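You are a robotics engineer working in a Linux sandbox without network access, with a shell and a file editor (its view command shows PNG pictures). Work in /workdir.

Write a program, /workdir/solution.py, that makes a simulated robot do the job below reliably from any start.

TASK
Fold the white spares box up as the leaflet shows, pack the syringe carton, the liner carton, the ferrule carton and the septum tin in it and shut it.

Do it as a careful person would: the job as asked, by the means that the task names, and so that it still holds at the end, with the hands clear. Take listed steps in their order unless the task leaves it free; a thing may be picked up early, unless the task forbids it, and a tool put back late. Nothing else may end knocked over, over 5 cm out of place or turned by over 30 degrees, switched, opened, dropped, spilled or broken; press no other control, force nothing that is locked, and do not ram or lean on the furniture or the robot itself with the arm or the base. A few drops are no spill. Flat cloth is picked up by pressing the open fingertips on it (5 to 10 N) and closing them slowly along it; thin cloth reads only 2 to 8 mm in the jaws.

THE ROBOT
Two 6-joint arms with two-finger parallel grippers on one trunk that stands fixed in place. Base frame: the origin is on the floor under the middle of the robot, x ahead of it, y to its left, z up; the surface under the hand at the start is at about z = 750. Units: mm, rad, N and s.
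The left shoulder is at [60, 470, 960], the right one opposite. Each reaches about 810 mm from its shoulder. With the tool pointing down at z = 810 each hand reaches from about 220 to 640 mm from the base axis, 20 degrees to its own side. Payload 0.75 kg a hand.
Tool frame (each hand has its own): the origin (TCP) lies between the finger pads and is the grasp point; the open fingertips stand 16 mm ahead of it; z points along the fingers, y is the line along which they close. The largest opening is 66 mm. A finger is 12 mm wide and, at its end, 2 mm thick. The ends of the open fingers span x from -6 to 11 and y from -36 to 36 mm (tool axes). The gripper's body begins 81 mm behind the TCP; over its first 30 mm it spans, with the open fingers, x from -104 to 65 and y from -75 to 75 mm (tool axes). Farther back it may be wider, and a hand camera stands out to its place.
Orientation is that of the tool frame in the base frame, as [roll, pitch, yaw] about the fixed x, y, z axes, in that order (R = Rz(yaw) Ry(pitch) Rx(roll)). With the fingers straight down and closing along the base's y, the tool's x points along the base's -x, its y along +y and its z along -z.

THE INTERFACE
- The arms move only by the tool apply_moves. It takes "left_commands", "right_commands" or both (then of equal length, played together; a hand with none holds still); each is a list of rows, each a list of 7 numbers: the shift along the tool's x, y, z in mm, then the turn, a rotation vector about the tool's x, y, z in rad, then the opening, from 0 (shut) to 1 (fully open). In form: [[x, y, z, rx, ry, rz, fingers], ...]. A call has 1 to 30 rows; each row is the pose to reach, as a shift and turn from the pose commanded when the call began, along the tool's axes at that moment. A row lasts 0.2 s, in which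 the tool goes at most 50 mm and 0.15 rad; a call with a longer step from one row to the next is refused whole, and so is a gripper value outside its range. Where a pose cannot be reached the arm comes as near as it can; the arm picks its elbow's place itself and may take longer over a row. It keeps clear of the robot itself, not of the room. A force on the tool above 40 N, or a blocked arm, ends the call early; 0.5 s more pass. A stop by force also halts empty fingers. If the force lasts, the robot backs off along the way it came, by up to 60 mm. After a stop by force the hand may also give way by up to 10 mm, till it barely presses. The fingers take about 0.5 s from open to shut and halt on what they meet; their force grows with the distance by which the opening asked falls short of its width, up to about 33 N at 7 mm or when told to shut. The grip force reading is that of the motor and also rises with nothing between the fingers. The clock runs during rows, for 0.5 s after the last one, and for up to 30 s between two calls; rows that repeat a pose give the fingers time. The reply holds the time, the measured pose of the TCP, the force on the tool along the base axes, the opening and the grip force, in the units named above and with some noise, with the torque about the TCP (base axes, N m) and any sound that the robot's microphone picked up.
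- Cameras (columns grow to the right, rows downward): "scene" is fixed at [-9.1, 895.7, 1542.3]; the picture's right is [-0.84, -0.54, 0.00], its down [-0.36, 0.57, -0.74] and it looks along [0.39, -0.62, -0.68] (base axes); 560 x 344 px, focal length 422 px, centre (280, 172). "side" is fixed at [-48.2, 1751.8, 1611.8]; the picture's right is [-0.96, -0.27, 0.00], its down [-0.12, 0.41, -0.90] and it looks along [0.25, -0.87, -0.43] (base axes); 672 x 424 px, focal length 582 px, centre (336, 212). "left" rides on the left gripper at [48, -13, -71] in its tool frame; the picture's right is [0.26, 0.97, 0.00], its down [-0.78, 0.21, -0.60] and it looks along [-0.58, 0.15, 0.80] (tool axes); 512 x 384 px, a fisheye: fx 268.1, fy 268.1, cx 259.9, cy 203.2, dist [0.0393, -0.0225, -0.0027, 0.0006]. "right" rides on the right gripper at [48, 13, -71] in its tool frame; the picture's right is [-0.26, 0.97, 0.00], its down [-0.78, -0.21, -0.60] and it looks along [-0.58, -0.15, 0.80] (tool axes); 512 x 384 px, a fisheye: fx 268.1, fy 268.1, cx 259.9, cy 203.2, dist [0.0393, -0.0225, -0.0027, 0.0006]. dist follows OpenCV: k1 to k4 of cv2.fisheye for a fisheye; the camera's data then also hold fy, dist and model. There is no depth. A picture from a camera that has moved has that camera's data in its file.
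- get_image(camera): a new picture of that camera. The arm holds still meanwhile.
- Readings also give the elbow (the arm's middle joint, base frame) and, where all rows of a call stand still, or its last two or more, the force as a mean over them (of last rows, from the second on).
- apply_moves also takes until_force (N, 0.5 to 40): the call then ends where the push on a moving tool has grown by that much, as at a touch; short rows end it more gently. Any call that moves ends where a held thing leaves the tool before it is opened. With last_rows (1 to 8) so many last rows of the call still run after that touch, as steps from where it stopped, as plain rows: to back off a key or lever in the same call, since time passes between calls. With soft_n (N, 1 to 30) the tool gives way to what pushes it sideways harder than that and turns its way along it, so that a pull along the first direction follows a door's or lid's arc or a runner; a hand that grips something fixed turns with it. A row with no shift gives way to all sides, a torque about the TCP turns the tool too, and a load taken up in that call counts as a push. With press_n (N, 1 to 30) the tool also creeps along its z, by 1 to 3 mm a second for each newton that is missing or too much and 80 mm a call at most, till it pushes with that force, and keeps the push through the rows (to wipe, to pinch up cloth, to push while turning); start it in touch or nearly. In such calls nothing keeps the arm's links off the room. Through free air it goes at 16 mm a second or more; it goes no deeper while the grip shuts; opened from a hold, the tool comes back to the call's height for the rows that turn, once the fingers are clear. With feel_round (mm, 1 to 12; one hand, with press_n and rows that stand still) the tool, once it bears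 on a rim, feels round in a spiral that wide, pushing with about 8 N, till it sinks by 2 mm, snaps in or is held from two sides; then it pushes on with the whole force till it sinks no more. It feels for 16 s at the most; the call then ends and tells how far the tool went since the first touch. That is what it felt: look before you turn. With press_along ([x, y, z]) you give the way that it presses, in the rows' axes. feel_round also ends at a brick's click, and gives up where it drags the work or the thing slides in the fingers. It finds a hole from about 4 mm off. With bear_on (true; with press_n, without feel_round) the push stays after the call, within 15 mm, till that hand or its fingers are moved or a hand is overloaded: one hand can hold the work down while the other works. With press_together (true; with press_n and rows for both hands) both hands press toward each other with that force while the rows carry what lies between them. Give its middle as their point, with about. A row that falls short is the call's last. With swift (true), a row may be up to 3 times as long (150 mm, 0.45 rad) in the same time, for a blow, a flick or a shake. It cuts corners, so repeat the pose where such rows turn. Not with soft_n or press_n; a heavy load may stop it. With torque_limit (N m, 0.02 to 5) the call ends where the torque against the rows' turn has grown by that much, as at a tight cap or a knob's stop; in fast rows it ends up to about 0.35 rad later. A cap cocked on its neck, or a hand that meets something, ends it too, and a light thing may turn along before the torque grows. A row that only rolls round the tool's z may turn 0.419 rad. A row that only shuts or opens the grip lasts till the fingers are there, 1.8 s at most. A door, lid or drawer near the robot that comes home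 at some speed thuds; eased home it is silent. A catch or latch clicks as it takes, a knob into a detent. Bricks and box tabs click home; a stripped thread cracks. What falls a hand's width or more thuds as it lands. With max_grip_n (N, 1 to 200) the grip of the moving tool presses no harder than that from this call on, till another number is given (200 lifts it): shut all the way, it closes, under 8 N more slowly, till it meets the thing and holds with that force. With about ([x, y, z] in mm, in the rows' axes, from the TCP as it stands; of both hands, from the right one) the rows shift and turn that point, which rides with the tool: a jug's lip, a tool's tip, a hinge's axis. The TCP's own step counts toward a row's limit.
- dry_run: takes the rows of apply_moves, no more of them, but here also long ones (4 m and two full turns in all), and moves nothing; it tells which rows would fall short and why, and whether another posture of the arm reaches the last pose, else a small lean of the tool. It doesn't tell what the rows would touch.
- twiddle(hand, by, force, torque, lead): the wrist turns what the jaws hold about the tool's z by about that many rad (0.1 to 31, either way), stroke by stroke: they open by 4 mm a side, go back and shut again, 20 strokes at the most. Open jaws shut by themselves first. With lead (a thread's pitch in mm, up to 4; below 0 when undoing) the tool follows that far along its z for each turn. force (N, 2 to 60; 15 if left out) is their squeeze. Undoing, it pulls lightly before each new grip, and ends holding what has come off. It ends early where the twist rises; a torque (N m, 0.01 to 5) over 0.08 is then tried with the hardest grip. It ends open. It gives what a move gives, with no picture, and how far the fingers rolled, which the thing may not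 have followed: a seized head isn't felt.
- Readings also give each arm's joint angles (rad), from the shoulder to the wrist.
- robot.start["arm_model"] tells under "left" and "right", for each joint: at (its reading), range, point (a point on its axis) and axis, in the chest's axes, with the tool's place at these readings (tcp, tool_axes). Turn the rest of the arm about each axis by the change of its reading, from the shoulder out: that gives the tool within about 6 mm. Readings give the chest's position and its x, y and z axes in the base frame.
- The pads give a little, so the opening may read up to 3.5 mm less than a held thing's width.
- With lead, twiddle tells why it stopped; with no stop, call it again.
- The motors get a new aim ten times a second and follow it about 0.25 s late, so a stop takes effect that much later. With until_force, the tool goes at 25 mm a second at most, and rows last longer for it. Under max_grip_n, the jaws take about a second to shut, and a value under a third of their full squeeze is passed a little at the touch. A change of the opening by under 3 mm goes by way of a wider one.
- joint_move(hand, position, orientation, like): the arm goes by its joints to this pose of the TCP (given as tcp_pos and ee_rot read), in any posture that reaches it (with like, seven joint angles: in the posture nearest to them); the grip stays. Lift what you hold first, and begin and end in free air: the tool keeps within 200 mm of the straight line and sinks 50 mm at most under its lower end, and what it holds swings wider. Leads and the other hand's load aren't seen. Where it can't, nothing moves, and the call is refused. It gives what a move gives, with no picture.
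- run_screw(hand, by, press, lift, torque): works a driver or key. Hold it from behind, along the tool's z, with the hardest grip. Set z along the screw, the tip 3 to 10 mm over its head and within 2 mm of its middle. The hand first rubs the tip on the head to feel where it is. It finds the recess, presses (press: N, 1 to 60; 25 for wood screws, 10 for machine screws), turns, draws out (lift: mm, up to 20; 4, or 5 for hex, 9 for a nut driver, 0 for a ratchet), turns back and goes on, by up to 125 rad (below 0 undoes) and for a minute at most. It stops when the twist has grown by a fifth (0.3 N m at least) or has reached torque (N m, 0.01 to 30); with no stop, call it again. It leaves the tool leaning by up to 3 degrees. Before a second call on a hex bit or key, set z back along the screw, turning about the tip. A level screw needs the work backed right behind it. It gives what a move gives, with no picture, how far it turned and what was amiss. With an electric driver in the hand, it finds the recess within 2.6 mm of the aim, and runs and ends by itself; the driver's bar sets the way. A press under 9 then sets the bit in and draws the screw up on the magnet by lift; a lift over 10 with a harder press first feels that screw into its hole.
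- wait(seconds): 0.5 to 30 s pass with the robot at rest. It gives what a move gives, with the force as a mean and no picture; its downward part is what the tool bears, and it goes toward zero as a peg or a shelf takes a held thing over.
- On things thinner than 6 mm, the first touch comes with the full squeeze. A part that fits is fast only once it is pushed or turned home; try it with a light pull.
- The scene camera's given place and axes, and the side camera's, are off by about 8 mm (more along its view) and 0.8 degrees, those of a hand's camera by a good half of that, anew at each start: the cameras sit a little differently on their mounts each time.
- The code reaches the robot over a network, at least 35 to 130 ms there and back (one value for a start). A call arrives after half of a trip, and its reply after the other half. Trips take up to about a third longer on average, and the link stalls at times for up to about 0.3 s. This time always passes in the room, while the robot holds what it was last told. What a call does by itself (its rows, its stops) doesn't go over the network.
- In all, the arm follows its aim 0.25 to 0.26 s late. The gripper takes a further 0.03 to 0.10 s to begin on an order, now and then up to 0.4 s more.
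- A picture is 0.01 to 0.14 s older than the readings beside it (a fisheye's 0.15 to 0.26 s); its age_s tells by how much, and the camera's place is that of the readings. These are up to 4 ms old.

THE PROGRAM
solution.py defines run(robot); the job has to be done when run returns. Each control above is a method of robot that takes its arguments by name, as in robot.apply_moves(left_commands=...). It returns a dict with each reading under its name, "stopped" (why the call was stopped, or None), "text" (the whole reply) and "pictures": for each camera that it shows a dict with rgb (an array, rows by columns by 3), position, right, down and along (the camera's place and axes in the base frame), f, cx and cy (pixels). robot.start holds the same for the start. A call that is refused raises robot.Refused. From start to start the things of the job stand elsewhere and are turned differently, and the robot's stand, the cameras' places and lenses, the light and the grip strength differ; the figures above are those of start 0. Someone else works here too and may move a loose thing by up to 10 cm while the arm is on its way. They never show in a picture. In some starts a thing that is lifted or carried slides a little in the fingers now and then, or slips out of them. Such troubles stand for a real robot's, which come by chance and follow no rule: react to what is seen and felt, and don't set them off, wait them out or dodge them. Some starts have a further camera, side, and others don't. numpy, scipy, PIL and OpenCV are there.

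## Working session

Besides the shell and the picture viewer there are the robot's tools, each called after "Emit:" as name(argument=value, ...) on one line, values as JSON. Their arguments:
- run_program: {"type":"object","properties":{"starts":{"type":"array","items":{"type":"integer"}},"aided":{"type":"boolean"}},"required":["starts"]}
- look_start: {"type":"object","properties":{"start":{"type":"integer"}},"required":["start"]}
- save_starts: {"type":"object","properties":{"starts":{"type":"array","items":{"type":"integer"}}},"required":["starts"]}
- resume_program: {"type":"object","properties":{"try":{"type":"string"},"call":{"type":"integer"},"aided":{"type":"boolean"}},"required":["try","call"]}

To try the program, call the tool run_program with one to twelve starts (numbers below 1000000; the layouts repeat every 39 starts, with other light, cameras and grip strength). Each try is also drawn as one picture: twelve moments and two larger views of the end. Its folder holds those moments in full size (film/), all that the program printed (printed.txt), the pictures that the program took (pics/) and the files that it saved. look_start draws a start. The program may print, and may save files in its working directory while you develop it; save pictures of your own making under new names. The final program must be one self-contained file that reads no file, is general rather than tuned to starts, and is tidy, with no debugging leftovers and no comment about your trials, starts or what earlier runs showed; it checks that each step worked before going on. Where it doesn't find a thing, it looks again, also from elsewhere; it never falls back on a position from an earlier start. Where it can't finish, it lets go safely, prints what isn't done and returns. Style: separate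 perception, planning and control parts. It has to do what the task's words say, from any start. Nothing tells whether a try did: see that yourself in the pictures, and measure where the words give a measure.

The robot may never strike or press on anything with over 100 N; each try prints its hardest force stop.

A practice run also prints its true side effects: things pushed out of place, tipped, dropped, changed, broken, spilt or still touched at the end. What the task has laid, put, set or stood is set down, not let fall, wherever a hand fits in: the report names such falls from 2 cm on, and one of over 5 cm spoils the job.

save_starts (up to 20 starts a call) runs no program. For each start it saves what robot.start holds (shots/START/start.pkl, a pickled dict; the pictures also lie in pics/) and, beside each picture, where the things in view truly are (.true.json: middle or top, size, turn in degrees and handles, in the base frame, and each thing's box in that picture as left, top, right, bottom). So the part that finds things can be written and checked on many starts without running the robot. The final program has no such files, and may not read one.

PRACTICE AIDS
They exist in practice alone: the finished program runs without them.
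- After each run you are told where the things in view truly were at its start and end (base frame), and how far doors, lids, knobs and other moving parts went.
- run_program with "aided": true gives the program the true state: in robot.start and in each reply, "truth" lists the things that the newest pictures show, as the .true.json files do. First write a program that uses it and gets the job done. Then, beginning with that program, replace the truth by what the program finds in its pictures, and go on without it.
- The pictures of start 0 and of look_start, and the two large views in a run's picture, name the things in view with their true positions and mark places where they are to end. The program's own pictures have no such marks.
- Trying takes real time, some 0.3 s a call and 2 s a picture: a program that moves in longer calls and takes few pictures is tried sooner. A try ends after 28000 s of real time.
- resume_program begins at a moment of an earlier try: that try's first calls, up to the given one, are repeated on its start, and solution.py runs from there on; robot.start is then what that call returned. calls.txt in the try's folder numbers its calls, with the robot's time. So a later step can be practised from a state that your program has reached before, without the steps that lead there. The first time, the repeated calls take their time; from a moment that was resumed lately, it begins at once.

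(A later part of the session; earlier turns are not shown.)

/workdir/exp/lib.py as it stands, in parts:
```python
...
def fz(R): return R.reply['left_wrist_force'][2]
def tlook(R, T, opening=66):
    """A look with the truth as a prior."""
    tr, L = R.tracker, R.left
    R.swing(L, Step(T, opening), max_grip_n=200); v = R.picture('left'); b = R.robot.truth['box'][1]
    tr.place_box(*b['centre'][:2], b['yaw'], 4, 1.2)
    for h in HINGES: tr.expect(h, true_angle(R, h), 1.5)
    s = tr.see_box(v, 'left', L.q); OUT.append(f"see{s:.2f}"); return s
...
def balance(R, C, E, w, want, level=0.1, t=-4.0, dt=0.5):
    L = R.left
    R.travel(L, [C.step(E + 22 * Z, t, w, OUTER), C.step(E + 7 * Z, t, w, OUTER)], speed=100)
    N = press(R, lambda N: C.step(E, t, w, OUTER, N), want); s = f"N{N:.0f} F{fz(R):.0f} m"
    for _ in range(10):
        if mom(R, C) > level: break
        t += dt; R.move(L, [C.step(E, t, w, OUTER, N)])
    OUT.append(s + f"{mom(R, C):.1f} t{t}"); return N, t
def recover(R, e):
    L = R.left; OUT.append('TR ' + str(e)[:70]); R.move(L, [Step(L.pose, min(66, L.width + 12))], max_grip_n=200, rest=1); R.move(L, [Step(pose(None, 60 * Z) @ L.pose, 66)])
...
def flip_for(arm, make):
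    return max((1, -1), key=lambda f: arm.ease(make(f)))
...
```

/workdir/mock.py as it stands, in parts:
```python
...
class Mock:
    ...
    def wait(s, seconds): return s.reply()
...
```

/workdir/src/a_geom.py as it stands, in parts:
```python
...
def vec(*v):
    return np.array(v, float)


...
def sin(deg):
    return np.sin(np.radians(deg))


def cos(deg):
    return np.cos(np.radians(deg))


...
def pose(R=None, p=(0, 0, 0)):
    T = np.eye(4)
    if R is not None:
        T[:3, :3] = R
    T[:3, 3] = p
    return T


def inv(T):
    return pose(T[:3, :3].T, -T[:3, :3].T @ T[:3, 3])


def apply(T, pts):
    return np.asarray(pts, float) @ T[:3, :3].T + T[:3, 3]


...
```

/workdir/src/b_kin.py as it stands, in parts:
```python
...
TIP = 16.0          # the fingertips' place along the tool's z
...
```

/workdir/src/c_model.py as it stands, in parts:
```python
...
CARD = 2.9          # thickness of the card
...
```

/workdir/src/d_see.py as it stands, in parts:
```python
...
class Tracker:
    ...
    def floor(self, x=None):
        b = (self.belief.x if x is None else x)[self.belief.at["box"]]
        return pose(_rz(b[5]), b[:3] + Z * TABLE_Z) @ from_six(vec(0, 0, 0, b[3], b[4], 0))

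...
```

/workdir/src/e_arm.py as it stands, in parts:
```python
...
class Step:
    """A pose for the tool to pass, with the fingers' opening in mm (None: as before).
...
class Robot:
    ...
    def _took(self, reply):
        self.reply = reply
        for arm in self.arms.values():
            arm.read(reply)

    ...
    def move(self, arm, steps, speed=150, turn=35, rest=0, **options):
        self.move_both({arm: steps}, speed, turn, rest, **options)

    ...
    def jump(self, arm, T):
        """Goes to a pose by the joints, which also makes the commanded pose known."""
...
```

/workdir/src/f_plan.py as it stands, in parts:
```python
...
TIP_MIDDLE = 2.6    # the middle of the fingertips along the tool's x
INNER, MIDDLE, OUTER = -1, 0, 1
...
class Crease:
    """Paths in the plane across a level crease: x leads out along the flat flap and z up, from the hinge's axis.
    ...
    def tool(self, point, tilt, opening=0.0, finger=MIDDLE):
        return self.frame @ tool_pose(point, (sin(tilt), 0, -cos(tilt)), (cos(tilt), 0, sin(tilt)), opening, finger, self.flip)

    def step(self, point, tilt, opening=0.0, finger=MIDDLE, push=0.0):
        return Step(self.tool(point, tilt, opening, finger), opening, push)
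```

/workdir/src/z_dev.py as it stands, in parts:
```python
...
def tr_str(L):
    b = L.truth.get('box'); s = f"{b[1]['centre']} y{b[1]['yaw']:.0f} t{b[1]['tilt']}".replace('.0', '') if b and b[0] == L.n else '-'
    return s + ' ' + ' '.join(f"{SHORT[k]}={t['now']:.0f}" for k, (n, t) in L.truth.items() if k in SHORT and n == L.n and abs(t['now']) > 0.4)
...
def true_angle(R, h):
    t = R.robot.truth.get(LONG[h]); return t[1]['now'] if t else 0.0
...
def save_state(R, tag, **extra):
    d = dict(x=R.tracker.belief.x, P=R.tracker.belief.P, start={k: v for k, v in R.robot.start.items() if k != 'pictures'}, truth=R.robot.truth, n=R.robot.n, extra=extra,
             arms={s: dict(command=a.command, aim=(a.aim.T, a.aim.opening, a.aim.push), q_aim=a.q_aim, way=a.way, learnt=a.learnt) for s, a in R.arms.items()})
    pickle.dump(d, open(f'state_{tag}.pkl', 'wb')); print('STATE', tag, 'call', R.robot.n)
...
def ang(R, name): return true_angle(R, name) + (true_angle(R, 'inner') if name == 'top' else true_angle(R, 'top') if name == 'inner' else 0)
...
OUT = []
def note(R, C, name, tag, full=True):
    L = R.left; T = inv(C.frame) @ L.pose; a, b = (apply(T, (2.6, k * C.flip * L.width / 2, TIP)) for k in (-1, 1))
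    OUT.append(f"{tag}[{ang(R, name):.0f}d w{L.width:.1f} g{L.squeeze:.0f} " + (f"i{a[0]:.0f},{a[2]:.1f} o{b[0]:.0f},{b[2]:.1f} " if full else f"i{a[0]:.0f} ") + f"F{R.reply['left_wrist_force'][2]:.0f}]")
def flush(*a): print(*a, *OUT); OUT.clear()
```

```bash
cd /workdir; cat src/d_see.py; cat mk mock.py; cat runs/064_start0/more.txt
```

```text
# =====================================================================================
# Perception: one Gaussian belief over the arms' errors, the box's place and its folds
# =====================================================================================

class Belief:
    def __init__(self):
        self.x, self.P, self.at = np.zeros(0), np.zeros((0, 0)), {}

    def add(self, name, sigma):
        n, k = len(self.x), len(sigma)
        self.at[name] = np.arange(n, n + k)
        self.x = np.r_[self.x, np.zeros(k)]
        self.P = np.pad(self.P, (0, k))
        self.reset(name, 0.0, sigma)

    def reset(self, name, mean, sigma):
        i = self.at[name]
        self.x[i] = mean
        self.P[i, :] = self.P[:, i] = 0
        self.P[i, i] = np.square(sigma)

    def loosen(self, name, sigma):
        i = self.at[name]
        self.P[i, i] += np.square(sigma)

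    def __getitem__(self, name):
        return self.x[self.at[name]]

    def sigma(self, name):
        return np.sqrt(np.diag(self.P)[self.at[name]])

    def solve(self, x, J, residual, noise, reach):
        """A robust step from x: the new mean, its covariance and the measurements' weights."""
        prior = np.linalg.inv(self.P)
        new, weight = x, np.ones(len(residual))
        for _ in range(6):
            w = weight / noise**2
            H = prior + J.T @ (J * w[:, None])
            new = x + np.linalg.solve(H, J.T @ (w * residual) - prior @ (x - self.x))
            weight = 1 / (1 + ((residual - J @ (new - x)) / reach)**2)**2
        P = np.linalg.inv(H)
        return new, (P + P.T) / 2, weight


class HandEye:
    """How a hand and its camera truly lie, given the readings: joint offsets, sag and mount."""

    def __init__(self, belief, chain, side):
        self.belief, self.chain, self.side = belief, chain, side
        s = 1 if side == "left" else -1
        axes = [[s * 0.2568, -0.7751, -0.5773], [0.9665, s * 0.206, s * 0.1532], [0, -0.5973, 0.802]]
        self.mount = pose(Rotation.from_matrix(axes).as_matrix(), (48.1, -s * 12.85, -71.1))
        belief.add(side + " joints", [0.01, 0.012, 0.012, 0.04, 0.04, 0.04, 0.002, 0.003])
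        belief.add(side + " base", [3, 3, 1.5])
        belief.add(side + " mount", [2.2, 2.2, 5, 0.005, 0.005, 0.005])

    def loads(self, q):
        """Gravity's torque (N m) on the shoulder and the elbow."""
        elbow, wrist, turns = self.chain.frames(q)
        ahead = turns[0][:, 0]
        hand = wrist + 70 * turns[5][:, 2]
        outer = 7.4 * (elbow + wrist) / 2 + 6.9 * hand
        about_elbow = (outer - 14.3 * elbow) @ ahead
        about_shoulder = about_elbow + 18.2 * (elbow - self.chain.shoulder) @ ahead
        return vec(about_shoulder, about_elbow) / 1000

    def _terms(self, q):
        """The joints' errors for each unknown."""
        terms = np.eye(6, 8)
        terms[1, 6], terms[2, 7] = self.loads(q) - (6.0, 2.6)
        return terms

    def tool(self, q, x=None):
        """The tool's true pose at the read joints q."""
        x, at = self.belief.x if x is None else x, self.belief.at
        return pose(None, x[at[self.side + " base"]]) @ self.chain.forward(q + self._terms(q) @ x[at[self.side + " joints"]])

    def joints(self, T, near):
        """The joints that are read when the tool truly has the pose T; None out of reach."""
        q = self.chain.inverse(pose(None, -self.belief[self.side + " base"]) @ T, near)
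        return None if q is None else q - self._terms(q) @ self.belief[self.side + " joints"]

    def camera(self, q, x):
        """The poses of the tool and its camera at the read joints q."""
        at = self.belief.at
        tool = self.tool(q, x) @ from_six(x[at["play"]])
        return tool, tool @ self.mount @ from_six(x[at[self.side + " mount"]])

    def twists(self, q, x):
        """For each block of unknowns the camera's twists about the base's origin."""
        tool, camera = self.camera(q, x)
        return {self.side + " joints": self.chain.jacobian(q, np.zeros(3)) @ self._terms(q),
                self.side + " base": np.eye(6, 3), "play": own_twists(tool), self.side + " mount": own_twists(camera)}


def own_twists(T):
    """Twists about the base's origin of shifts along and turns about a frame's own axes."""
    R, p = T[:3, :3], T[:3, 3]
    return np.block([[R, np.cross(p, R.T).T], [np.zeros((3, 3)), R]])


class Marks:
    """Short pieces of the creases, slots and cut edges of the blank."""

    def __init__(self, piece=19.0):
        rows = []
        for k, (name, p) in enumerate(PANELS.items()):
            joined = [c for c in PANELS.values() if c.parent == name] + ([p] if p.parent else [])
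            for a, b, n in zip(p.outline, np.roll(p.outline, -1, 0), p.normals):
                crease = next((c for c in joined if max(abs((e - c.hinge[:2]) @ c.outward[:2]) for e in (a, b)) < 0.1), None)
                length = np.linalg.norm(b - a)
                if (crease is None or crease is p) and length > 12:
                    cuts = np.linspace(2 / length, 1 - 2 / length, max(1, round(length / piece)) + 1)
                    rows += [(k, crease is p, *(a + (b - a) * s), *(a + (b - a) * t), *n) for s, t in zip(cuts, cuts[1:])]
        rows = np.array(rows, float)
        self.panel, self.crease = rows[:, 0].astype(int), rows[:, 1] > 0
        self.a, self.b, self.normal = (np.c_[rows[:, i:i + 2], np.zeros(len(rows))] for i in (2, 4, 6))
        self.parent = np.array([NAMES.index(PANELS[NAMES[k]].parent or "floor") for k in self.panel])
        self.carried = np.array([[carried_by(h, NAMES[k]) for h in HINGES] for k in self.panel])

    def seen_from(self, poses, eye):
        """Ends of every piece as it shows from a point, the width of its dark line (0: a plain edge)
        and whether the other panels leave it in sight."""
        stack = np.array([poses[n] for n in NAMES])
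        R, origin = stack[self.panel, :3, :3], stack[self.panel, :3, 3]
        a, b, out = (np.einsum("nij,nj->ni", R, v) for v in (self.a + Z * CARD / 2, self.b + Z * CARD / 2, self.normal))
        a, b = a + origin, b + origin
        to_eye = eye - (a + b) / 2
        to_eye /= np.linalg.norm(to_eye, axis=1)[:, None]
        own, other = R[:, :, 2], stack[self.parent, :3, 2]
        faces, other_faces, cut_faces = ((v * to_eye).sum(1) for v in (own, other, out))
        inside = self.crease & (faces > 0) & (other_faces > 0)
        outside = self.crease & (faces <= 0) & (other_faces <= 0)
        dark_cut = ~self.crease & (cut_faces > 0.35)
        middle = (own + other) / np.maximum(1 + (own * other).sum(1), 0.5)[:, None]
        rim = np.cross(b - a, to_eye)
        rim *= (np.sign((rim * out).sum(1)) / np.linalg.norm(rim, axis=1))[:, None]
        shift = np.where(self.crease[:, None], rim, own * np.sign(faces)[:, None])
        shift[inside], shift[outside], shift[dark_cut] = middle[inside], -0.8 * middle[outside], 0
        a, b = a + shift * CARD / 2, b + shift * CARD / 2
        width = np.where(inside, 5.0, np.where(dark_cut, CARD * cut_faces, 0.0))
        grazing = (np.abs(faces) < 0.12) | (outside & ((own * other).sum(1) > 0.9))
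        return a, b, width, ~(hidden(a, eye, poses) | hidden(b, eye, poses) | grazing)


def hidden(points, eye, poses, margin=1.5):
    """Which points have a panel between them and the eye."""
    covered = np.zeros(len(points), bool)
    distance = np.linalg.norm(points - eye, axis=1)
    for name, panel in PANELS.items():
        back = inv(poses[name] @ pose(None, Z * CARD / 2))
        p, e = apply(back, points), apply(back, eye)
        share = p[:, 2] / (p[:, 2] - e[2] + 1e-9)
        hit = p + share[:, None] * (e - p)
        covered |= (share * distance > 3) & (share < 1) & (np.abs(p[:, 2]) > 0.4) & (panel.outside(hit[:, :2]) < margin)
    return covered


class EdgeImage:
    """Responses of a picture to dark lines and plain edges, across given pieces of line."""

    STEP = 0.5

    def __init__(self, view):
        self.view = view
        rgb = view.rgb.astype(np.float32)
        self.log = np.log(rgb + 8)
        bright = np.percentile(rgb.max(2), 85)
        dark = ndimage.binary_opening(rgb.max(2) < 0.36 * bright, iterations=3)
        clear = ~ndimage.binary_dilation(dark, iterations=4)
        clear[:3], clear[-3:], clear[:, :3], clear[:, -3:] = False, False, False, False
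        self.clear = clear.astype(np.float32)

    def respond(self, line, normal, width, reach):
        """line: pixels along each piece. Gives the offsets and the response at each of them."""
        pad = 20
        offsets = np.arange(-np.ceil(reach / self.STEP) - pad, np.ceil(reach / self.STEP) + pad + 1) * self.STEP
        px = line[:, :, None, :] + offsets[None, None, :, None] * normal[:, None, None, :]
        strips = self.view.sample(self.log, px)
        profile = 0.5 * (strips.mean(1) + np.median(strips, 1))
        grey = profile.mean(2)
        tint = profile - grey[..., None]
        response = np.zeros(grey.shape)
        scale = np.where(width > 0, np.clip(np.round(0.8 * width) / 2, 1.0, 4.0), 0.0)
        for s in np.unique(scale):
            k, sigma = scale == s, max(s, 1.0) / self.STEP
            if s > 0:
                response[k] = 2.5 * sigma**2 * ndimage.gaussian_filter1d(grey[k], sigma, 1, order=2)
            else:
                slope, hue = (ndimage.gaussian_filter1d(v[k], sigma, 1, order=1) for v in (grey, tint))
                response[k] = 2.0 * sigma * np.sqrt(slope**2 + 4 * (hue**2).sum(2))
        response *= self.view.sample(self.clear, px).min(1) > 0.99
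        return offsets[pad:-pad], response[:, pad:-pad]


def best_peaks(offsets, response, spread, floor):
    """For each row the likeliest peak, given how far from zero it may lie: offset and height."""
    left, here, right = response[:, :-2], response[:, 1:-1], response[:, 2:]
    peak = (here > left) & (here >= right) & (here > floor) & (left > 0) & (right > 0)
    score = peak * np.sqrt(np.clip(here, 0, 8 * floor)) * np.exp(-0.5 * (offsets[1:-1] / spread[:, None])**2)
    rows, k = np.arange(len(score)), score.argmax(1)
    a, b, c = left[rows, k], here[rows, k], right[rows, k]
    fine = 0.5 * (a - c) / np.minimum(a - 2 * b + c, -1e-9)
    found = score[rows, k] > 0.01 * np.sqrt(floor)
    return np.where(found, offsets[k + 1] + fine * (offsets[1] - offsets[0]), 0.0), b * found


class Tracker:
    """Fits the jointed model of the box and the fingers' outline to the hand cameras' pictures."""

    PLAY = [0.3, 0.3, 0.3, 0.002, 0.002, 0.002]

    def __init__(self, chains):
        self.belief = Belief()
        self.eyes = {side: HandEye(self.belief, chain, side) for side, chain in chains.items()}
        self.belief.add("play", self.PLAY)
        self.belief.add("box", [1, 1, 1, 1, 1, 1])
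        self.belief.add("folds", np.full(len(HINGES), 1e-3))
        self.marks = Marks()
        self.used = None

    # ---- state

    def floor(self, x=None):
        b = (self.belief.x if x is None else x)[self.belief.at["box"]]
        return pose(_rz(b[5]), b[:3] + Z * TABLE_Z) @ from_six(vec(0, 0, 0, b[3], b[4], 0))

    def angles(self, x=None):
        return dict(zip(HINGES, np.degrees((self.belief.x if x is None else x)[self.belief.at["folds"]])))

    def poses(self, x=None):
        return panel_poses(self.floor(x), self.angles(x))

    def place_box(self, x, y, yaw, mm, deg):
        self.belief.reset("box", [x, y, 0, 0, 0, np.radians(yaw)], [mm, mm, 0.7, 1e-3, 1e-3, np.radians(deg)])

    def box_may_move(self, mm, deg):
        self.belief.loosen("box", [mm, mm, 0, 0, 0, np.radians(deg)])

    def expect(self, hinge, angle, spread):
        i = self.belief.at["folds"][HINGES.index(hinge)]
        self.belief.x[i] = np.radians(angle)
        self.belief.P[i, :] = self.belief.P[:, i] = 0
        self.belief.P[i, i] = np.radians(spread)**2

    # ---- measurements

    def _joints(self, view, side, near):
        eye = self.eyes[side]
        return eye.chain.inverse(view.T @ inv(eye.mount), near)

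    def _slopes(self, view, camera, points, normal):
        """Change of each point's pixel, along its normal, for a twist of the point (n x 6)."""
        base = view.project(points, camera)
        g = np.stack([((view.project(points + 0.01 * e, camera) - base) * normal).sum(1) for e in (X, Y, Z)], 1) / 0.01
        return np.c_[g, np.cross(points, g)]

    def _predict(self, view, side, q, x):
        """The pieces in sight: pixels along them, normals, dark widths, pixels per mm and the Jacobian."""
        eye, at, m = self.eyes[side], self.belief.at, self.marks
        camera, poses = eye.camera(q, x)[1], self.poses(x)
        a, b, width, visible = m.seen_from(poses, camera[:3, 3])
        line = view.project(a[:, None] + (b - a)[:, None] * np.linspace(0.03, 0.97, 9)[None, :, None], camera)
        along = line[:, -1] - line[:, 0]
        length = np.linalg.norm(along, axis=1) + 1e-9
        normal = np.c_[-along[:, 1], along[:, 0]] / length[:, None]
        centre = line[:, 4]
        visible &= (length > 6) & (line.min((1, 2)) > 0) & (centre[:, 0] < view.width) & (centre[:, 1] < view.height)
        slopes = self._slopes(view, camera, (a + b) / 2, normal)
        zoom = np.linalg.norm(slopes[:, :3], axis=1)
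        apart = centre[None] - centre[:, None]
        across, lengthwise = (np.abs((apart * v[:, None]).sum(2)) for v in (normal, along / length[:, None]))
        rival = (np.abs(normal @ normal.T) > 0.95) & (lengthwise < 0.55 * length[:, None]) & visible[None]
        rival &= across < np.maximum(3.5, 1.6 * width * zoom)[:, None]
        np.fill_diagonal(rival, False)
        visible &= ~rival.any(1)
        J = np.zeros((len(a), len(x)))
        for block, twists in eye.twists(q, x).items():
            J[:, at[block]] = -slopes @ twists
        box = own_twists(poses["floor"])
        box[:3, :3] = np.eye(3)
        J[:, at["box"]] = slopes @ box
        for k, name in enumerate(HINGES):
            axis, point = poses[name][:3, :3] @ PANELS[name].axis, apply(poses[name], PANELS[name].hinge)
            J[:, at["folds"][k]] = m.carried[:, k] * (slopes @ np.r_[np.cross(point, axis), axis])
        k = np.flatnonzero(visible)
        return k, line[k], normal[k], width[k] * zoom[k], zoom[k], J[k]

    def see_box(self, view, side, near):
        """Takes in one picture of the box; gives the share of the expected edges that were found."""
        belief = self.belief
        belief.reset("play", 0.0, self.PLAY)
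        image, q = EdgeImage(view), self._joints(view, side, near)
        x, P, share = belief.x.copy(), belief.P, 0.0
        for doubt in (1, 0.6, 0.35, 0.2, 0.1, 0.04, 0):
            k, line, normal, width, zoom, J = self._predict(view, side, q, x)
            clear = view.sample(image.clear, line).min(1) > 0.99
            if clear.sum() < 6:
                return 0.0
            noise = np.hypot(np.where(width > 0, 0.5, 0.7), 0.45 * zoom)
            before, now = (np.sqrt(((J @ C) * J).sum(1)) for C in (belief.P, P))
            spread = np.minimum(np.sqrt((doubt * before)**2 + now**2 + noise**2), 20)
            offsets, response = image.respond(line, normal, width, 3 * spread.max())
            offset, height = best_peaks(offsets, response, 1.3 * spread, 0.018)
            ok = clear & (height > 0)
            reach = 2.5 * np.hypot(noise, 0.4 * doubt * before)
            trust = noise * np.sqrt(1 + 0.03 / np.maximum(height, 1e-3)) * (1 + 2 * doubt)
            x, P, weight = belief.solve(x, J[ok], offset[ok], trust[ok], reach[ok])
            share = (weight > 0.5).sum() / clear.sum()
        belief.x, belief.P = x, P
        self.used = (k[ok], line[ok], normal[ok], offset[ok], weight, line[clear & ~ok])
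        return share

    def touch(self, side, q, point, height):
        """Takes in that a point of the tool lies at a height above the table."""
        belief, eye = self.belief, self.eyes[side]
        place = apply(eye.tool(q), point)
        J = np.zeros((1, len(belief.x)))
        for block in (side + " joints", side + " base"):
            J[0, belief.at[block]] = np.r_[Z, np.cross(place, Z)] @ eye.twists(q, belief.x)[block]
        J[0, belief.at["box"][2]] = -1
        belief.x, belief.P, _ = belief.solve(belief.x, J, vec(self.floor()[2, 3] + height - place[2]), vec(0.4), 8.0)

    def see_fingers(self, view, side, opening):
        """Finds how the camera sits on its mount from the outline of the open fingers."""
        belief, eye = self.belief, self.eyes[side]
        at = belief.at[side + " mount"]
        grey = view.rgb.astype(np.float32).mean(2)
        x, P, good = belief.x.copy(), belief.P, 0
        for spread in (9, 5, 2.5, 1.2, 0.8):
            camera = eye.mount @ from_six(x[at])
            ends, centres = [], []
            for s in (-1, 1):
                corners = finger_corners(opening, s)
                seen = apply(inv(camera), corners)
                hull = cv2.convexHull((seen[:, :2] / seen[:, 2:]).astype(np.float32), returnPoints=False).ravel()
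                for i, j in zip(hull, np.roll(hull, 1)):
                    if abs(i - j) == 4 or (abs(i - j) == 2 and max(i, j) < 4):
                        for t in np.linspace(0.1, 0.9, 6) if abs(i - j) == 4 else (0.3, 0.5, 0.7):
                            ends.append([corners[i] + (corners[j] - corners[i]) * (t + d) for d in (-0.03, 0, 0.03)])
                            centres.append(corners.mean(0))
            ends = np.array(ends)
            line = view.project(ends, camera)
            normal = (line[:, 2] - line[:, 0]) @ [[0, 1], [-1, 0]]
            normal *= (np.sign(((line[:, 1] - view.project(centres, camera)) * normal).sum(1))
                       / np.linalg.norm(normal, axis=1))[:, None]
            offsets = np.arange(-3 * spread - 3, 3 * spread + 3.1, 0.25)
            profile = view.sample(grey, line[:, :, None] + offsets[None, None, :, None] * normal[:, None, None]).mean(1)
            response = ndimage.gaussian_filter1d(profile, 3, 1, order=1) * (np.roll(profile, 10, 1) < 75)
            offset, height = best_peaks(offsets, response, np.full(len(line), 1.5 * spread), 3.0)
            ok = height > 0
            J = np.zeros((len(line), len(x)))
            J[:, at] = -self._slopes(view, camera, ends[:, 1], normal) @ own_twists(camera)
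            x, P, weight = belief.solve(x, J[ok], offset[ok], np.full(ok.sum(), 0.3 + 0.1 * spread), 1.2 * spread)
            good = (weight > 0.6).sum() / len(line)
        if good > 0.7:
            belief.x, belief.P = x, P
        return good > 0.7

    def find_blank(self, view, side, near):
        """Searches a picture for the creases of the flat blank; gives how clearly they stand out."""
        camera = self.eyes[side].camera(self._joints(view, side, near), self.belief.x)[1]
        cell, corner = 2.0, vec(0, -300)
        grid = np.stack(np.meshgrid(np.arange(420), np.arange(580), indexing="ij"), -1) * cell + corner
        px = view.project(np.dstack([grid, np.full(grid.shape[:2], TABLE_Z + CARD)]), camera)
        image = EdgeImage(view)
        grey, clear = view.sample(image.log.mean(2), px), view.sample(image.clear, px) > 0.99
        rough = ndimage.uniform_filter(np.abs(grey - ndimage.gaussian_filter(grey, 3)), 11)
        best = (-np.inf,)
        pieces = [(a[:2], b[:2]) for a, b, c in zip(self.marks.a, self.marks.b, self.marks.crease) if c]
        for yaw in np.arange(-45, 60, 1.5):
            turn = rot(Z, yaw)[:2, :2]
            level = cv2.getRotationMatrix2D((290, 210), -yaw, 1.0)
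            score = 0
            g, ok = (cv2.warpAffine(v.astype(np.float32), level, (580, 420), borderValue=0) for v in (grey, clear & (rough < 0.06)))
            for axis in (0, 1):
                sigma = [5.0, 5.0]
                sigma[axis] = 1.5
                ridge = np.clip(ndimage.gaussian_filter(g, sigma, order=[2 * (axis == 0), 2 * (axis == 1)]), -0.006, 0.006)
                ridge = ndimage.maximum_filter1d(ridge * ndimage.minimum_filter(ok > 0.99, 7), 3, axis)
                template = np.zeros((151, 341), np.float32)
                for a, b in pieces:
                    if abs(a[axis] - b[axis]) < 1:
                        cv2.line(template, *[tuple(np.round(e[::-1] / cell + (170, 75)).astype(int)) for e in (a, b)], 1.0)
                score = score + cv2.filter2D(ridge.astype(np.float32), -1, template, borderType=cv2.BORDER_CONSTANT)
            i, j = np.unravel_index(score.argmax(), score.shape)
            place = corner + cell * (vec(210, 290) + turn @ (vec(i, j) - (210, 290)))
            best = max(best, (float(score[i, j]), *place, yaw))
        self.place_box(*best[1:], 4.0, 1.5)
        return best[0]
#!/bin/bash
cd /workdir; cat src/[a-y]_*.py src/z_dev.py exp/lib.py exp/$1.py > solution.py; python3 -m py_compile solution.py && echo ok
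"""Kinematic smoke test: python3 mock.py START"""
import sys, os, pickle, copy, json, glob
import numpy as np
sys.path.insert(0, '/workdir'); from lay import things
S = int(sys.argv[1]); os.makedirs(f'/tmp/mock_start{S}', exist_ok=True); os.chdir(f'/tmp/mock_start{S}')
g = {'__name__': 'sol'}; exec(compile(open('/workdir/solution.py').read(), 'solution.py', 'exec'), g)
Rotation = g['Rotation']; st = pickle.load(open(f'/workdir/shots/{S % 39}/start.pkl', 'rb')); TH = things(S % 39)
class Mock:
    class Refused(Exception): pass
    def __init__(s):
        s.start = st; s.ch = {h: g['Chain'](st, h) for h in ('left', 'right')}
        s.q = {h: np.array(st[h + '_joint angles'])[g['Chain'].USED] for h in s.ch}; s.w = {h: 66. for h in s.ch}; s.t = 0; s.n = 0
        st['truth'] = list(TH.values())
    def reply(s):
        s.n += 1; r = {'stopped': None, 'text': '', 'clock': s.t, 'truth': list(TH.values()), 'pictures': st['pictures']}
        for h in s.ch:
            T = s.ch[h].forward(s.q[h])
            r.update({h + '_tcp_pos': T[:3, 3].tolist(), h + '_ee_rot': Rotation.from_matrix(T[:3, :3]).as_euler('xyz').tolist(), h + '_joint angles': np.insert(s.q[h], 2, 0).tolist(),
                      h + '_grip_width': max(s.w[h], 2.0), h + '_gripper_force': 10. * (s.w[h] < 2), h + '_wrist_force': [0, 0, 0], h + '_wrist_torque': [0, 0, 0]})
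        return r
    def apply_moves(s, **a):
        for h in s.ch:
            rows = a.get(h + '_commands'); T0 = s.ch[h].forward(s.q[h]); assert rows is None or 1 <= len(rows) <= 30
            for r in rows or []:
                q = s.ch[h].inverse(T0 @ g['from_six'](np.array(r[:6])), s.q[h]); assert q is not None
                if np.abs(q - s.q[h]).max() > 0.6: print('MOCK big joint step', h, (q - s.q[h]).round(2), q.round(2), file=sys.stderr)
                s.q[h] = q; s.w[h] = r[6] * 66
        s.t += 0.5 + 0.2 * max(len(a.get(h + '_commands') or []) for h in s.ch); return s.reply()
    def joint_move(s, hand, position, orientation, like):
        s.q[hand] = s.ch[hand].inverse(g['pose'](Rotation.from_euler('xyz', orientation).as_matrix(), position), np.array(like)[g['Chain'].USED]); s.t += 3; return s.reply()
    def get_image(s, camera): return {'pictures': st['pictures'], 'truth': list(TH.values())}
    def wait(s, seconds): return s.reply()
    def dry_run(s, **a): return s.reply()
b = TH['white spares box']; T = g['Tracker']
T.see_box = lambda *a, **k: 0.9; T.see_fingers = lambda *a: True
T.find_blank = lambda self, *a: self.place_box(*b['centre'][:2], b['yaw'], 1, 1) or 3.0
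m = Mock()
if g.get('RESUME'):
    d = pickle.load(open(g['RESUME'], 'rb')); m.q = {h: a['q_aim'].copy() for h, a in d['arms'].items()}
    for h, a in d['arms'].items(): m.q[h] = m.ch[h].inverse(a['command'], m.q[h])
    TH = {k: v[1] for k, v in d['truth'].items()}; m.start = m.reply()
g['run'](m); sys.stdout = sys.__stdout__
print('mock end', round(m.t), 's', m.n, 'calls'); os.system('grep -h TROUBLE more.txt 2>/dev/null; grep -h "cannot reach" more.txt | cut -c1-150')
[f90 t83+96 e90,90 s89,89 y248 z1 w40 g0 F-6]
drag 410 235 -0.2760513535068016 [406, 240, 751] y1 t0 side_l=89 front=90 ear_lf=90 top=83 inner=96 ear_lb=77 side_r=89 ear_rb=83 see0.94 F18 F18 [409. 237.] -0
ridge r(-56,-65.2,53.8 F[4, 5, 10]) see0.91
STATE locked call 439
wing_r see0.97 N24 F19 m1.1 t-1.5 R[16d w31.1 g0 i-10 F4]
wing_r fork 37 see1.00 met[24d w23.9 g33 i12,8.0 o36,8.1 F16] f[37d w14.3 g33 i22 F-0] f[18d w0.3 g24 i30 F-6] f[18d w0.3 g25 i7 F-6]
wing_r 120[18d w32.2 g0 i-44 F-5] 165[18d w32.2 g0 i-60 F5] flat[18d w32.2 g0 i-64,9.7 o-32,10.4 F5] [402, 238, 752] y4 t0  held[18d w32.2 g0 i-66 F4] rest[18d w32.2 g0 i-14 F-9]
STATE wing_r call 469
wing_l see0.95 N28 F21 m0.3 t-3.5 R[1d w21.4 g0 i1 F3]
wing_l see0.91 N21 F18 m0.6 t-2.5 R[7d w36.0 g0 i-11 F4] H[7d w0.4 g0 i4 F3]
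wing_l see0.93 N10 F16 m0.4 t-2.5 R[9d w30.8 g0 i-7 F4]
wing_l see0.95 N10 F17 m0.3 t-3.5 R[9d w22.3 g0 i-3 F4]
wing_l fork 42 met[3d w0.0 g23 i24,5.2 o24,5.2 F-7] f[6d w0.0 g22 i30 F-12] f[6d w0.0 g23 i24 F-12] f[6d w0.0 g23 i0 F3]
wing_l 120[6d w32.0 g0 i-53 F2] 165[6d w32.0 g0 i-72 F5] flat[6d w32.0 g0 i-73,4.2 o-41,4.4 F6] [423, 228, 751] y-3 t0 held[6d w32.0 g0 i-76 F4] rest[6d w32.0 g0 i-19 F-10]
STATE wing_l call 524
flap see1.00 N20 F20 m1.0 t-1.5 R[10d w40.5 g0 i-12 F8] H[10d w0.0 g0 i6 F3]
flap see0.97 N22 F16 m0.5 t-2.0 R[16d w44.2 g0 i-10 F6] H[16d w0.0 g3 i7 F4]
flap fork 37 see0.96 met[24d w22.5 g33 i13,8.0 o36,7.9 F15] f[45d w10.5 g33 i25 F-3] f[68d w5.0 g33 i22 F-4] f[88d w1.9 g33 i1 F-6]
flap 120[43d w31.8 g0 i-48 F5] 165[43d w31.8 g0 i-66 F4] flat[43d w31.8 g0 i-68,3.6 o-36,3.8 F5] [423, 188, 752] y-3 t0 held[43d w31.8 g0 i-68 F4] rest[43d w31.8 g0 i-17 F-8]
STATE flap call 568
```

View /workdir/runs/064_start0/film.png

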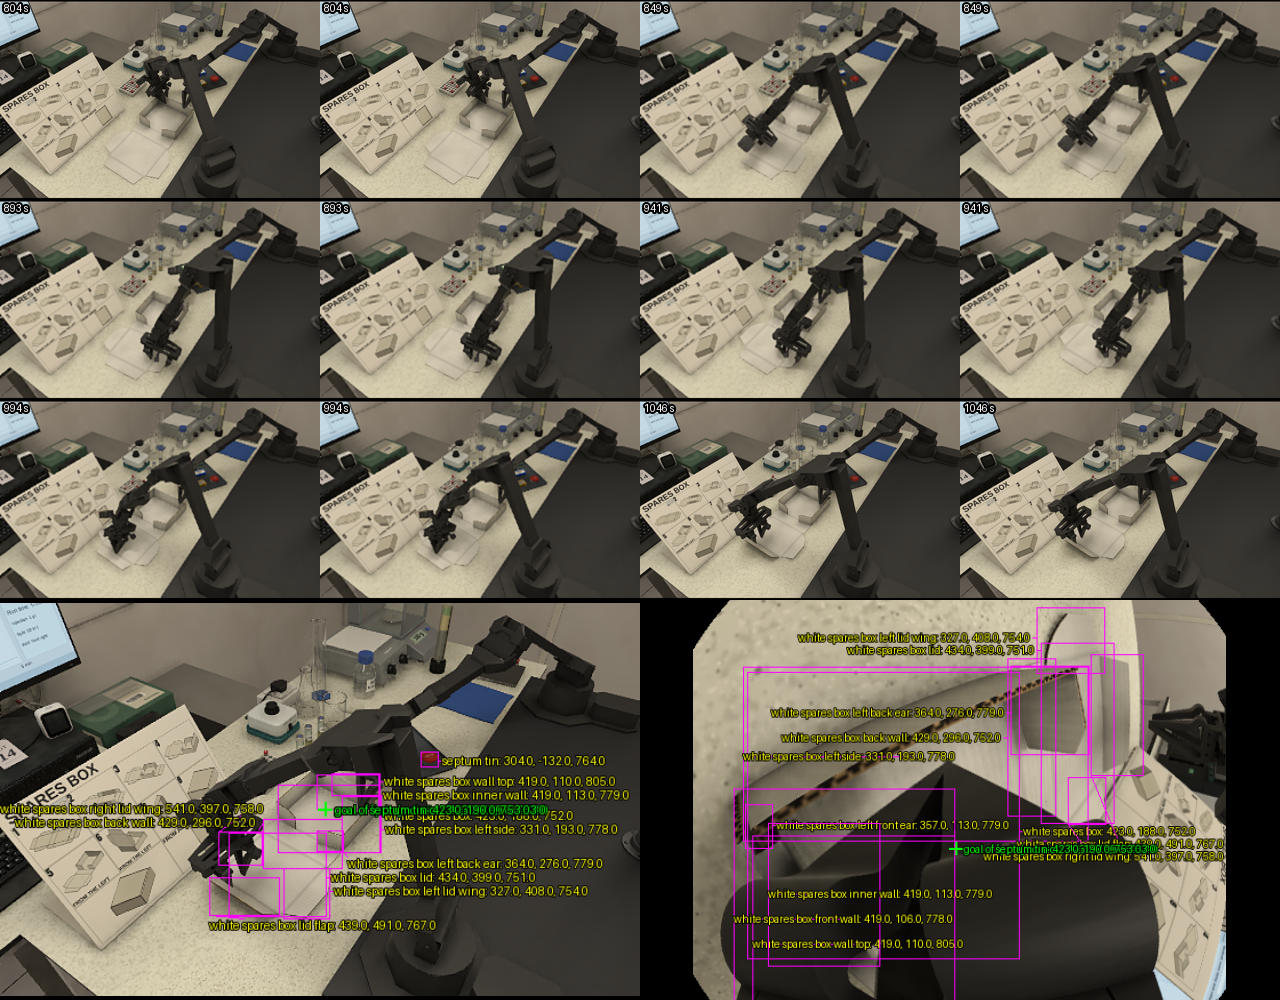

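```bash
cd /workdir; cat > exp/e40.py <<'EOF'
RESUME = '/workdir/runs/064_start0/state_locked.pkl'
def pinch8(R, name, C, want=20, force=8, rolls=(4, 9, 15, 22, 29, 36), hold=5, keep=16):
    L = R.left; n = C.length; gap = 3.5; w = min(66, n + gap + 13); E = vec(n + gap, 0, -CARD / 2)
    N, t = balance(R, C, E, w, want); E = vec(n - 2.5, 0, E[2])
    R.move(L, [Step(C.tool(E, t, w - gap - 1, OUTER), 0, N)], rest=5, max_grip_n=force)
    w = L.width + 1; P = apply(inv(C.frame) @ C.tool(E, t, w, OUTER), (TIP_MIDDLE, -C.flip * w / 2, TIP)); d = w - n
    span = lambda r: d * cos(r) + np.sqrt(n * n - (d * sin(r))**2)
    for r in rolls:
        R.move(L, [Step(C.tool(P - X * r / 12, t + r, span(r), INNER), 0, N)], turn=20, rest=1); note(R, C, name, f'r{r}N{N:.0f}')
        N += np.clip(keep - fz(R), -3, 6)
        if L.width < 0.7 * n: break
    else: R._took(R.robot.wait(seconds=hold)); note(R, C, name, 'H', False)
    R.move(L, [Step(C.tool(P + 12 * Z, r, span(r), INNER), 66), C.step((n / 2, 0, 60), r * .6, 66)], max_grip_n=200)
def experiment(R):
    tr, L, Rt = R.tracker, R.left, R.right
    assert np.linalg.norm(L.pose[:3, 3] - L.aim.T[:3, 3]) < 12 and true_angle(R, 'top') > 78
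    for name, along in (('flap', 0), ('wing_l', -18), ('wing_r', 18)):
        flip = flip_for(L, lambda f: [Crease(tr.floor(), name, f, along).step((20, 0, 0), t) for t in (-5, 0, 10, 20, 30)])
        for k, force in enumerate((8, 5)):
            tlook(R, Crease(tr.floor(), name, flip, along).tool((22, 0, 85), 0)); a0 = ang(R, name); OUT.append(f'rest {a0}')
            if a0 > 19: break
            try: pinch8(R, name, Crease(tr.floor(), name, flip, along), force=force, rolls=(4, 9, 15, 22, 29, 36)[:6 - (name == 'wing_r')])
            except Trouble as e: recover(R, e); R.jump(L, L.aim.T)
            flush(name, flip, force)
        flush(tr_str(R.robot))
    save_state(R, 'pinched')
EOF
./mk e40
```

```text
ok
```

Emit:
resume_program(try="064_start0", call=439, aided=true)

```text
start 0: the program ran to its end; ended at 954 s after 101 calls; force stops 0; side effects: spares roll is still touched; picture: runs/065_start0/film.png
truly, at the start (base frame, mm): white spares box middle [412.0, 257.0, 751.0], turned 0.0 degrees; syringe carton middle [466.0, -183.0, 764.0], turned -121.0 degrees; white spares box inside top [412.0, 259.0, 753.0], turned 0.0 degrees; liner carton middle [404.0, -131.0, 763.0], turned -126.0 degrees; ferrule carton middle [351.0, -59.0, 763.0], turned -119.0 degrees; septum tin middle [304.0, -132.0, 764.0], turned -123.0 degrees; grey picking tray middle [392.0, -135.0, 756.0], turned -123.0 degrees; white spares box left side middle [294.0, 257.0, 751.0], turned to 0.0 degrees (shut 90.0, open 0.0); white spares box front wall middle [413.0, 149.0, 751.0], turned to -0.0 degrees (shut 90.0, open 0.0); white spares box left front ear middle [295.0, 149.0, 751.0], turned to -0.0 degrees (shut 90.0, open 0.0); white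 spares box wall top middle [413.0, 119.0, 751.0], turned to -0.0 degrees (shut 90.0, open 0.0); white spares box inner wall middle [413.0, 90.0, 751.0], turned to -0.0 degrees (shut 90.0, open 0.0); white spares box back wall middle [412.0, 366.0, 751.0], turned to -0.0 degrees (shut 90.0, open 0.0); white spares box left back ear middle [294.0, 364.0, 751.0], turned to 0.0 degrees (shut 90.0, open 0.0); headspace cap middle [605.0, -64.0, 821.0], turned -90.0 degrees; white spares box right side middle [530.0, 258.0, 751.0], turned to 0.0 degrees (shut 90.0, open 0.0)
truly, at the end (base frame, mm): white spares box middle [409.0, 228.0, 752.0], turned -1.0 degrees; syringe carton middle [466.0, -183.0, 764.0], turned -121.0 degrees; white spares box inside top [409.0, 229.0, 753.0], turned -1.0 degrees; liner carton middle [404.0, -131.0, 763.0], turned -126.0 degrees; ferrule carton middle [351.0, -59.0, 763.0], turned -119.0 degrees; septum tin middle [304.0, -132.0, 764.0], turned -123.0 degrees; white spares box left front ear middle [345.0, 150.0, 779.0], turned to 89.6 degrees (shut 90.0, open 0.0); white spares box wall top middle [408.0, 149.0, 805.0], turned to 81.8 degrees (shut 90.0, open 0.0); white spares box inner wall middle [408.0, 153.0, 779.0], turned to 97.3 degrees (shut 90.0, open 0.0); white spares box front wall middle [408.0, 146.0, 778.0], turned to 89.7 degrees (shut 90.0, open 0.0); white spares box right lid wing middle [520.0, 440.0, 752.0], turned to 0.4 degrees (shut 90.0, open 0.0); white spares box left side middle [317.0, 229.0, 778.0], turned to 88.9 degrees (shut 90.0, open 0.0); white spares box lid middle [413.0, 439.0, 752.0], turned to 0.1 degrees (shut 90.0, open 0.0); leaflet middle [674.0, 508.0, 883.0], turned -92.0 degrees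; white spares box lid flap middle [415.0, 536.0, 757.0], turned to 14.7 degrees (shut 90.0, open 0.0); white spares box left back ear middle [347.0, 314.0, 779.0], turned to 76.5 degrees (shut 90.0, open 0.0)
truly, parts that move: white spares box left side turns from 90 (shut) to 0 (open) degrees: 0 at the start, 0 to 89 on the way, 88.9 at the end; white spares box front wall turns from 90 (shut) to 0 (open) degrees: -0 at the start, -0 to 90.5 on the way, 89.7 at the end; white spares box left front ear turns from 90 (shut) to 0 (open) degrees: -0 at the start, -0 to 90.2 on the way, 89.6 at the end; white spares box wall top turns from 90 (shut) to 0 (open) degrees: -0 at the start, -0 to 83.6 on the way, 81.8 at the end; white spares box inner wall turns from 90 (shut) to 0 (open) degrees: -0 at the start, -0 to 97.9 on the way, 97.3 at the end; white spares box back wall turns from 90 (shut) to 0 (open) degrees: -0 at the start, -2.9 to 0.1 on the way, -1.2 at the end; white spares box left back ear turns from 90 (shut) to 0 (open) degrees: 0 at the start, 0 to 76.6 on the way, 76.5 at the end; white spares box right side turns from 90 (shut) to 0 (open) degrees: 0 at the start, 0 to 89 on the way, 88.9 at the end
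```

```bash
cd /workdir; cat $(ls -d runs/* | tail -1)/more.txt
```

```text
flap 1 8 see1.00 rest 0.1 N21 F19 m0.2 t-2.5 r4N21[5d w57.9 g8 i-13,1.3 o45,2.7 F20] r9N18[12d w57.4 g7 i-13,1.3 o44,8.0 F20] r15N15[20d w57.0 g6 i-13,1.8 o42,14.4 F14] r22N17[5d w35.6 g0 i-8,3.0 o25,14.9 F4] r29N23[5d w11.6 g0 i1,6.8 o11,12.0 F4]
flap 1 5 see1.00 rest 4.7 N26 F19 m0.5 t-2.5 r4N26[10d w58.2 g7 i-13,1.1 o45,2.5 F20] r9N23[17d w57.8 g6 i-13,0.8 o44,7.5 F20] r15N20[25d w56.8 g4 i-13,1.5 o42,13.9 F16] r22N20[32d w52.5 g5 i-11,2.0 o39,19.9 F11] r29N25[15d w37.0 g0 i-9,2.3 o24,19.2 F6] r36N31[15d w18.6 g0 i-5,4.9 o10,15.3 F5]
[406, 234, 751] y1 t0 side_l=89 front=90 ear_lf=90 top=82 inner=97 ear_lb=77 wing_l=0 flap=15
wing_l -1 8 see0.92 rest 0.5 N20 F20 m0.2 t-3.5 r4N20[5d w51.5 g8 i-8,1.8 o44,2.6 F9] r9N26[11d w51.2 g7 i-7,1.8 o44,6.8 F12] r15N30[0d w35.5 g0 i-0,2.1 o34,9.6 F6] r22N36[0d w14.6 g0 i12,4.7 o26,9.7 F4]
wing_l -1 5 see0.94 rest 0.2 N29 F26 m0.7 t-3.0 r4N29[5d w54.8 g6 i-10,1.5 o45,3.1 F17] r9N28[11d w54.3 g6 i-10,1.6 o44,7.6 F16] r15N28[0d w34.9 g1 i-3,2.3 o31,9.9 F6] r22N34[0d w14.4 g0 i10,4.8 o24,9.8 F4]
[408, 232, 751] y0 t0 side_l=89 front=90 ear_lf=90 top=82 inner=97 ear_lb=76 side_r=89 wing_l=1 flap=15
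wing_r -1 8 see1.00 rest 0.4 N21 F18 m1.3 t1.0 r4N21[0d w47.8 g7 i-13,0.4 o35,3.5 F30] r9N18[0d w40.2 g4 i-7,0.7 o33,7.1 F26] r15N15[0d w22.4 g2 i1,1.3 o23,7.3 F15]
wing_r -1 5 see1.00 rest 0.4 N24 F18 m1.2 t-1.5 r4N24[7d w60.3 g5 i-15,0.5 o45,3.2 F16] r9N24[14d w59.6 g4 i-15,0.5 o44,8.6 F16] r15N25[0d w45.5 g0 i-15,0.9 o29,11.0 F19] r22N22[0d w28.6 g0 i-11,1.4 o16,10.7 F14]
[409, 228, 752] y-1 t0 side_l=89 front=90 ear_lf=90 top=82 inner=97 ear_lb=76 flap=15
STATE pinched call 540
```

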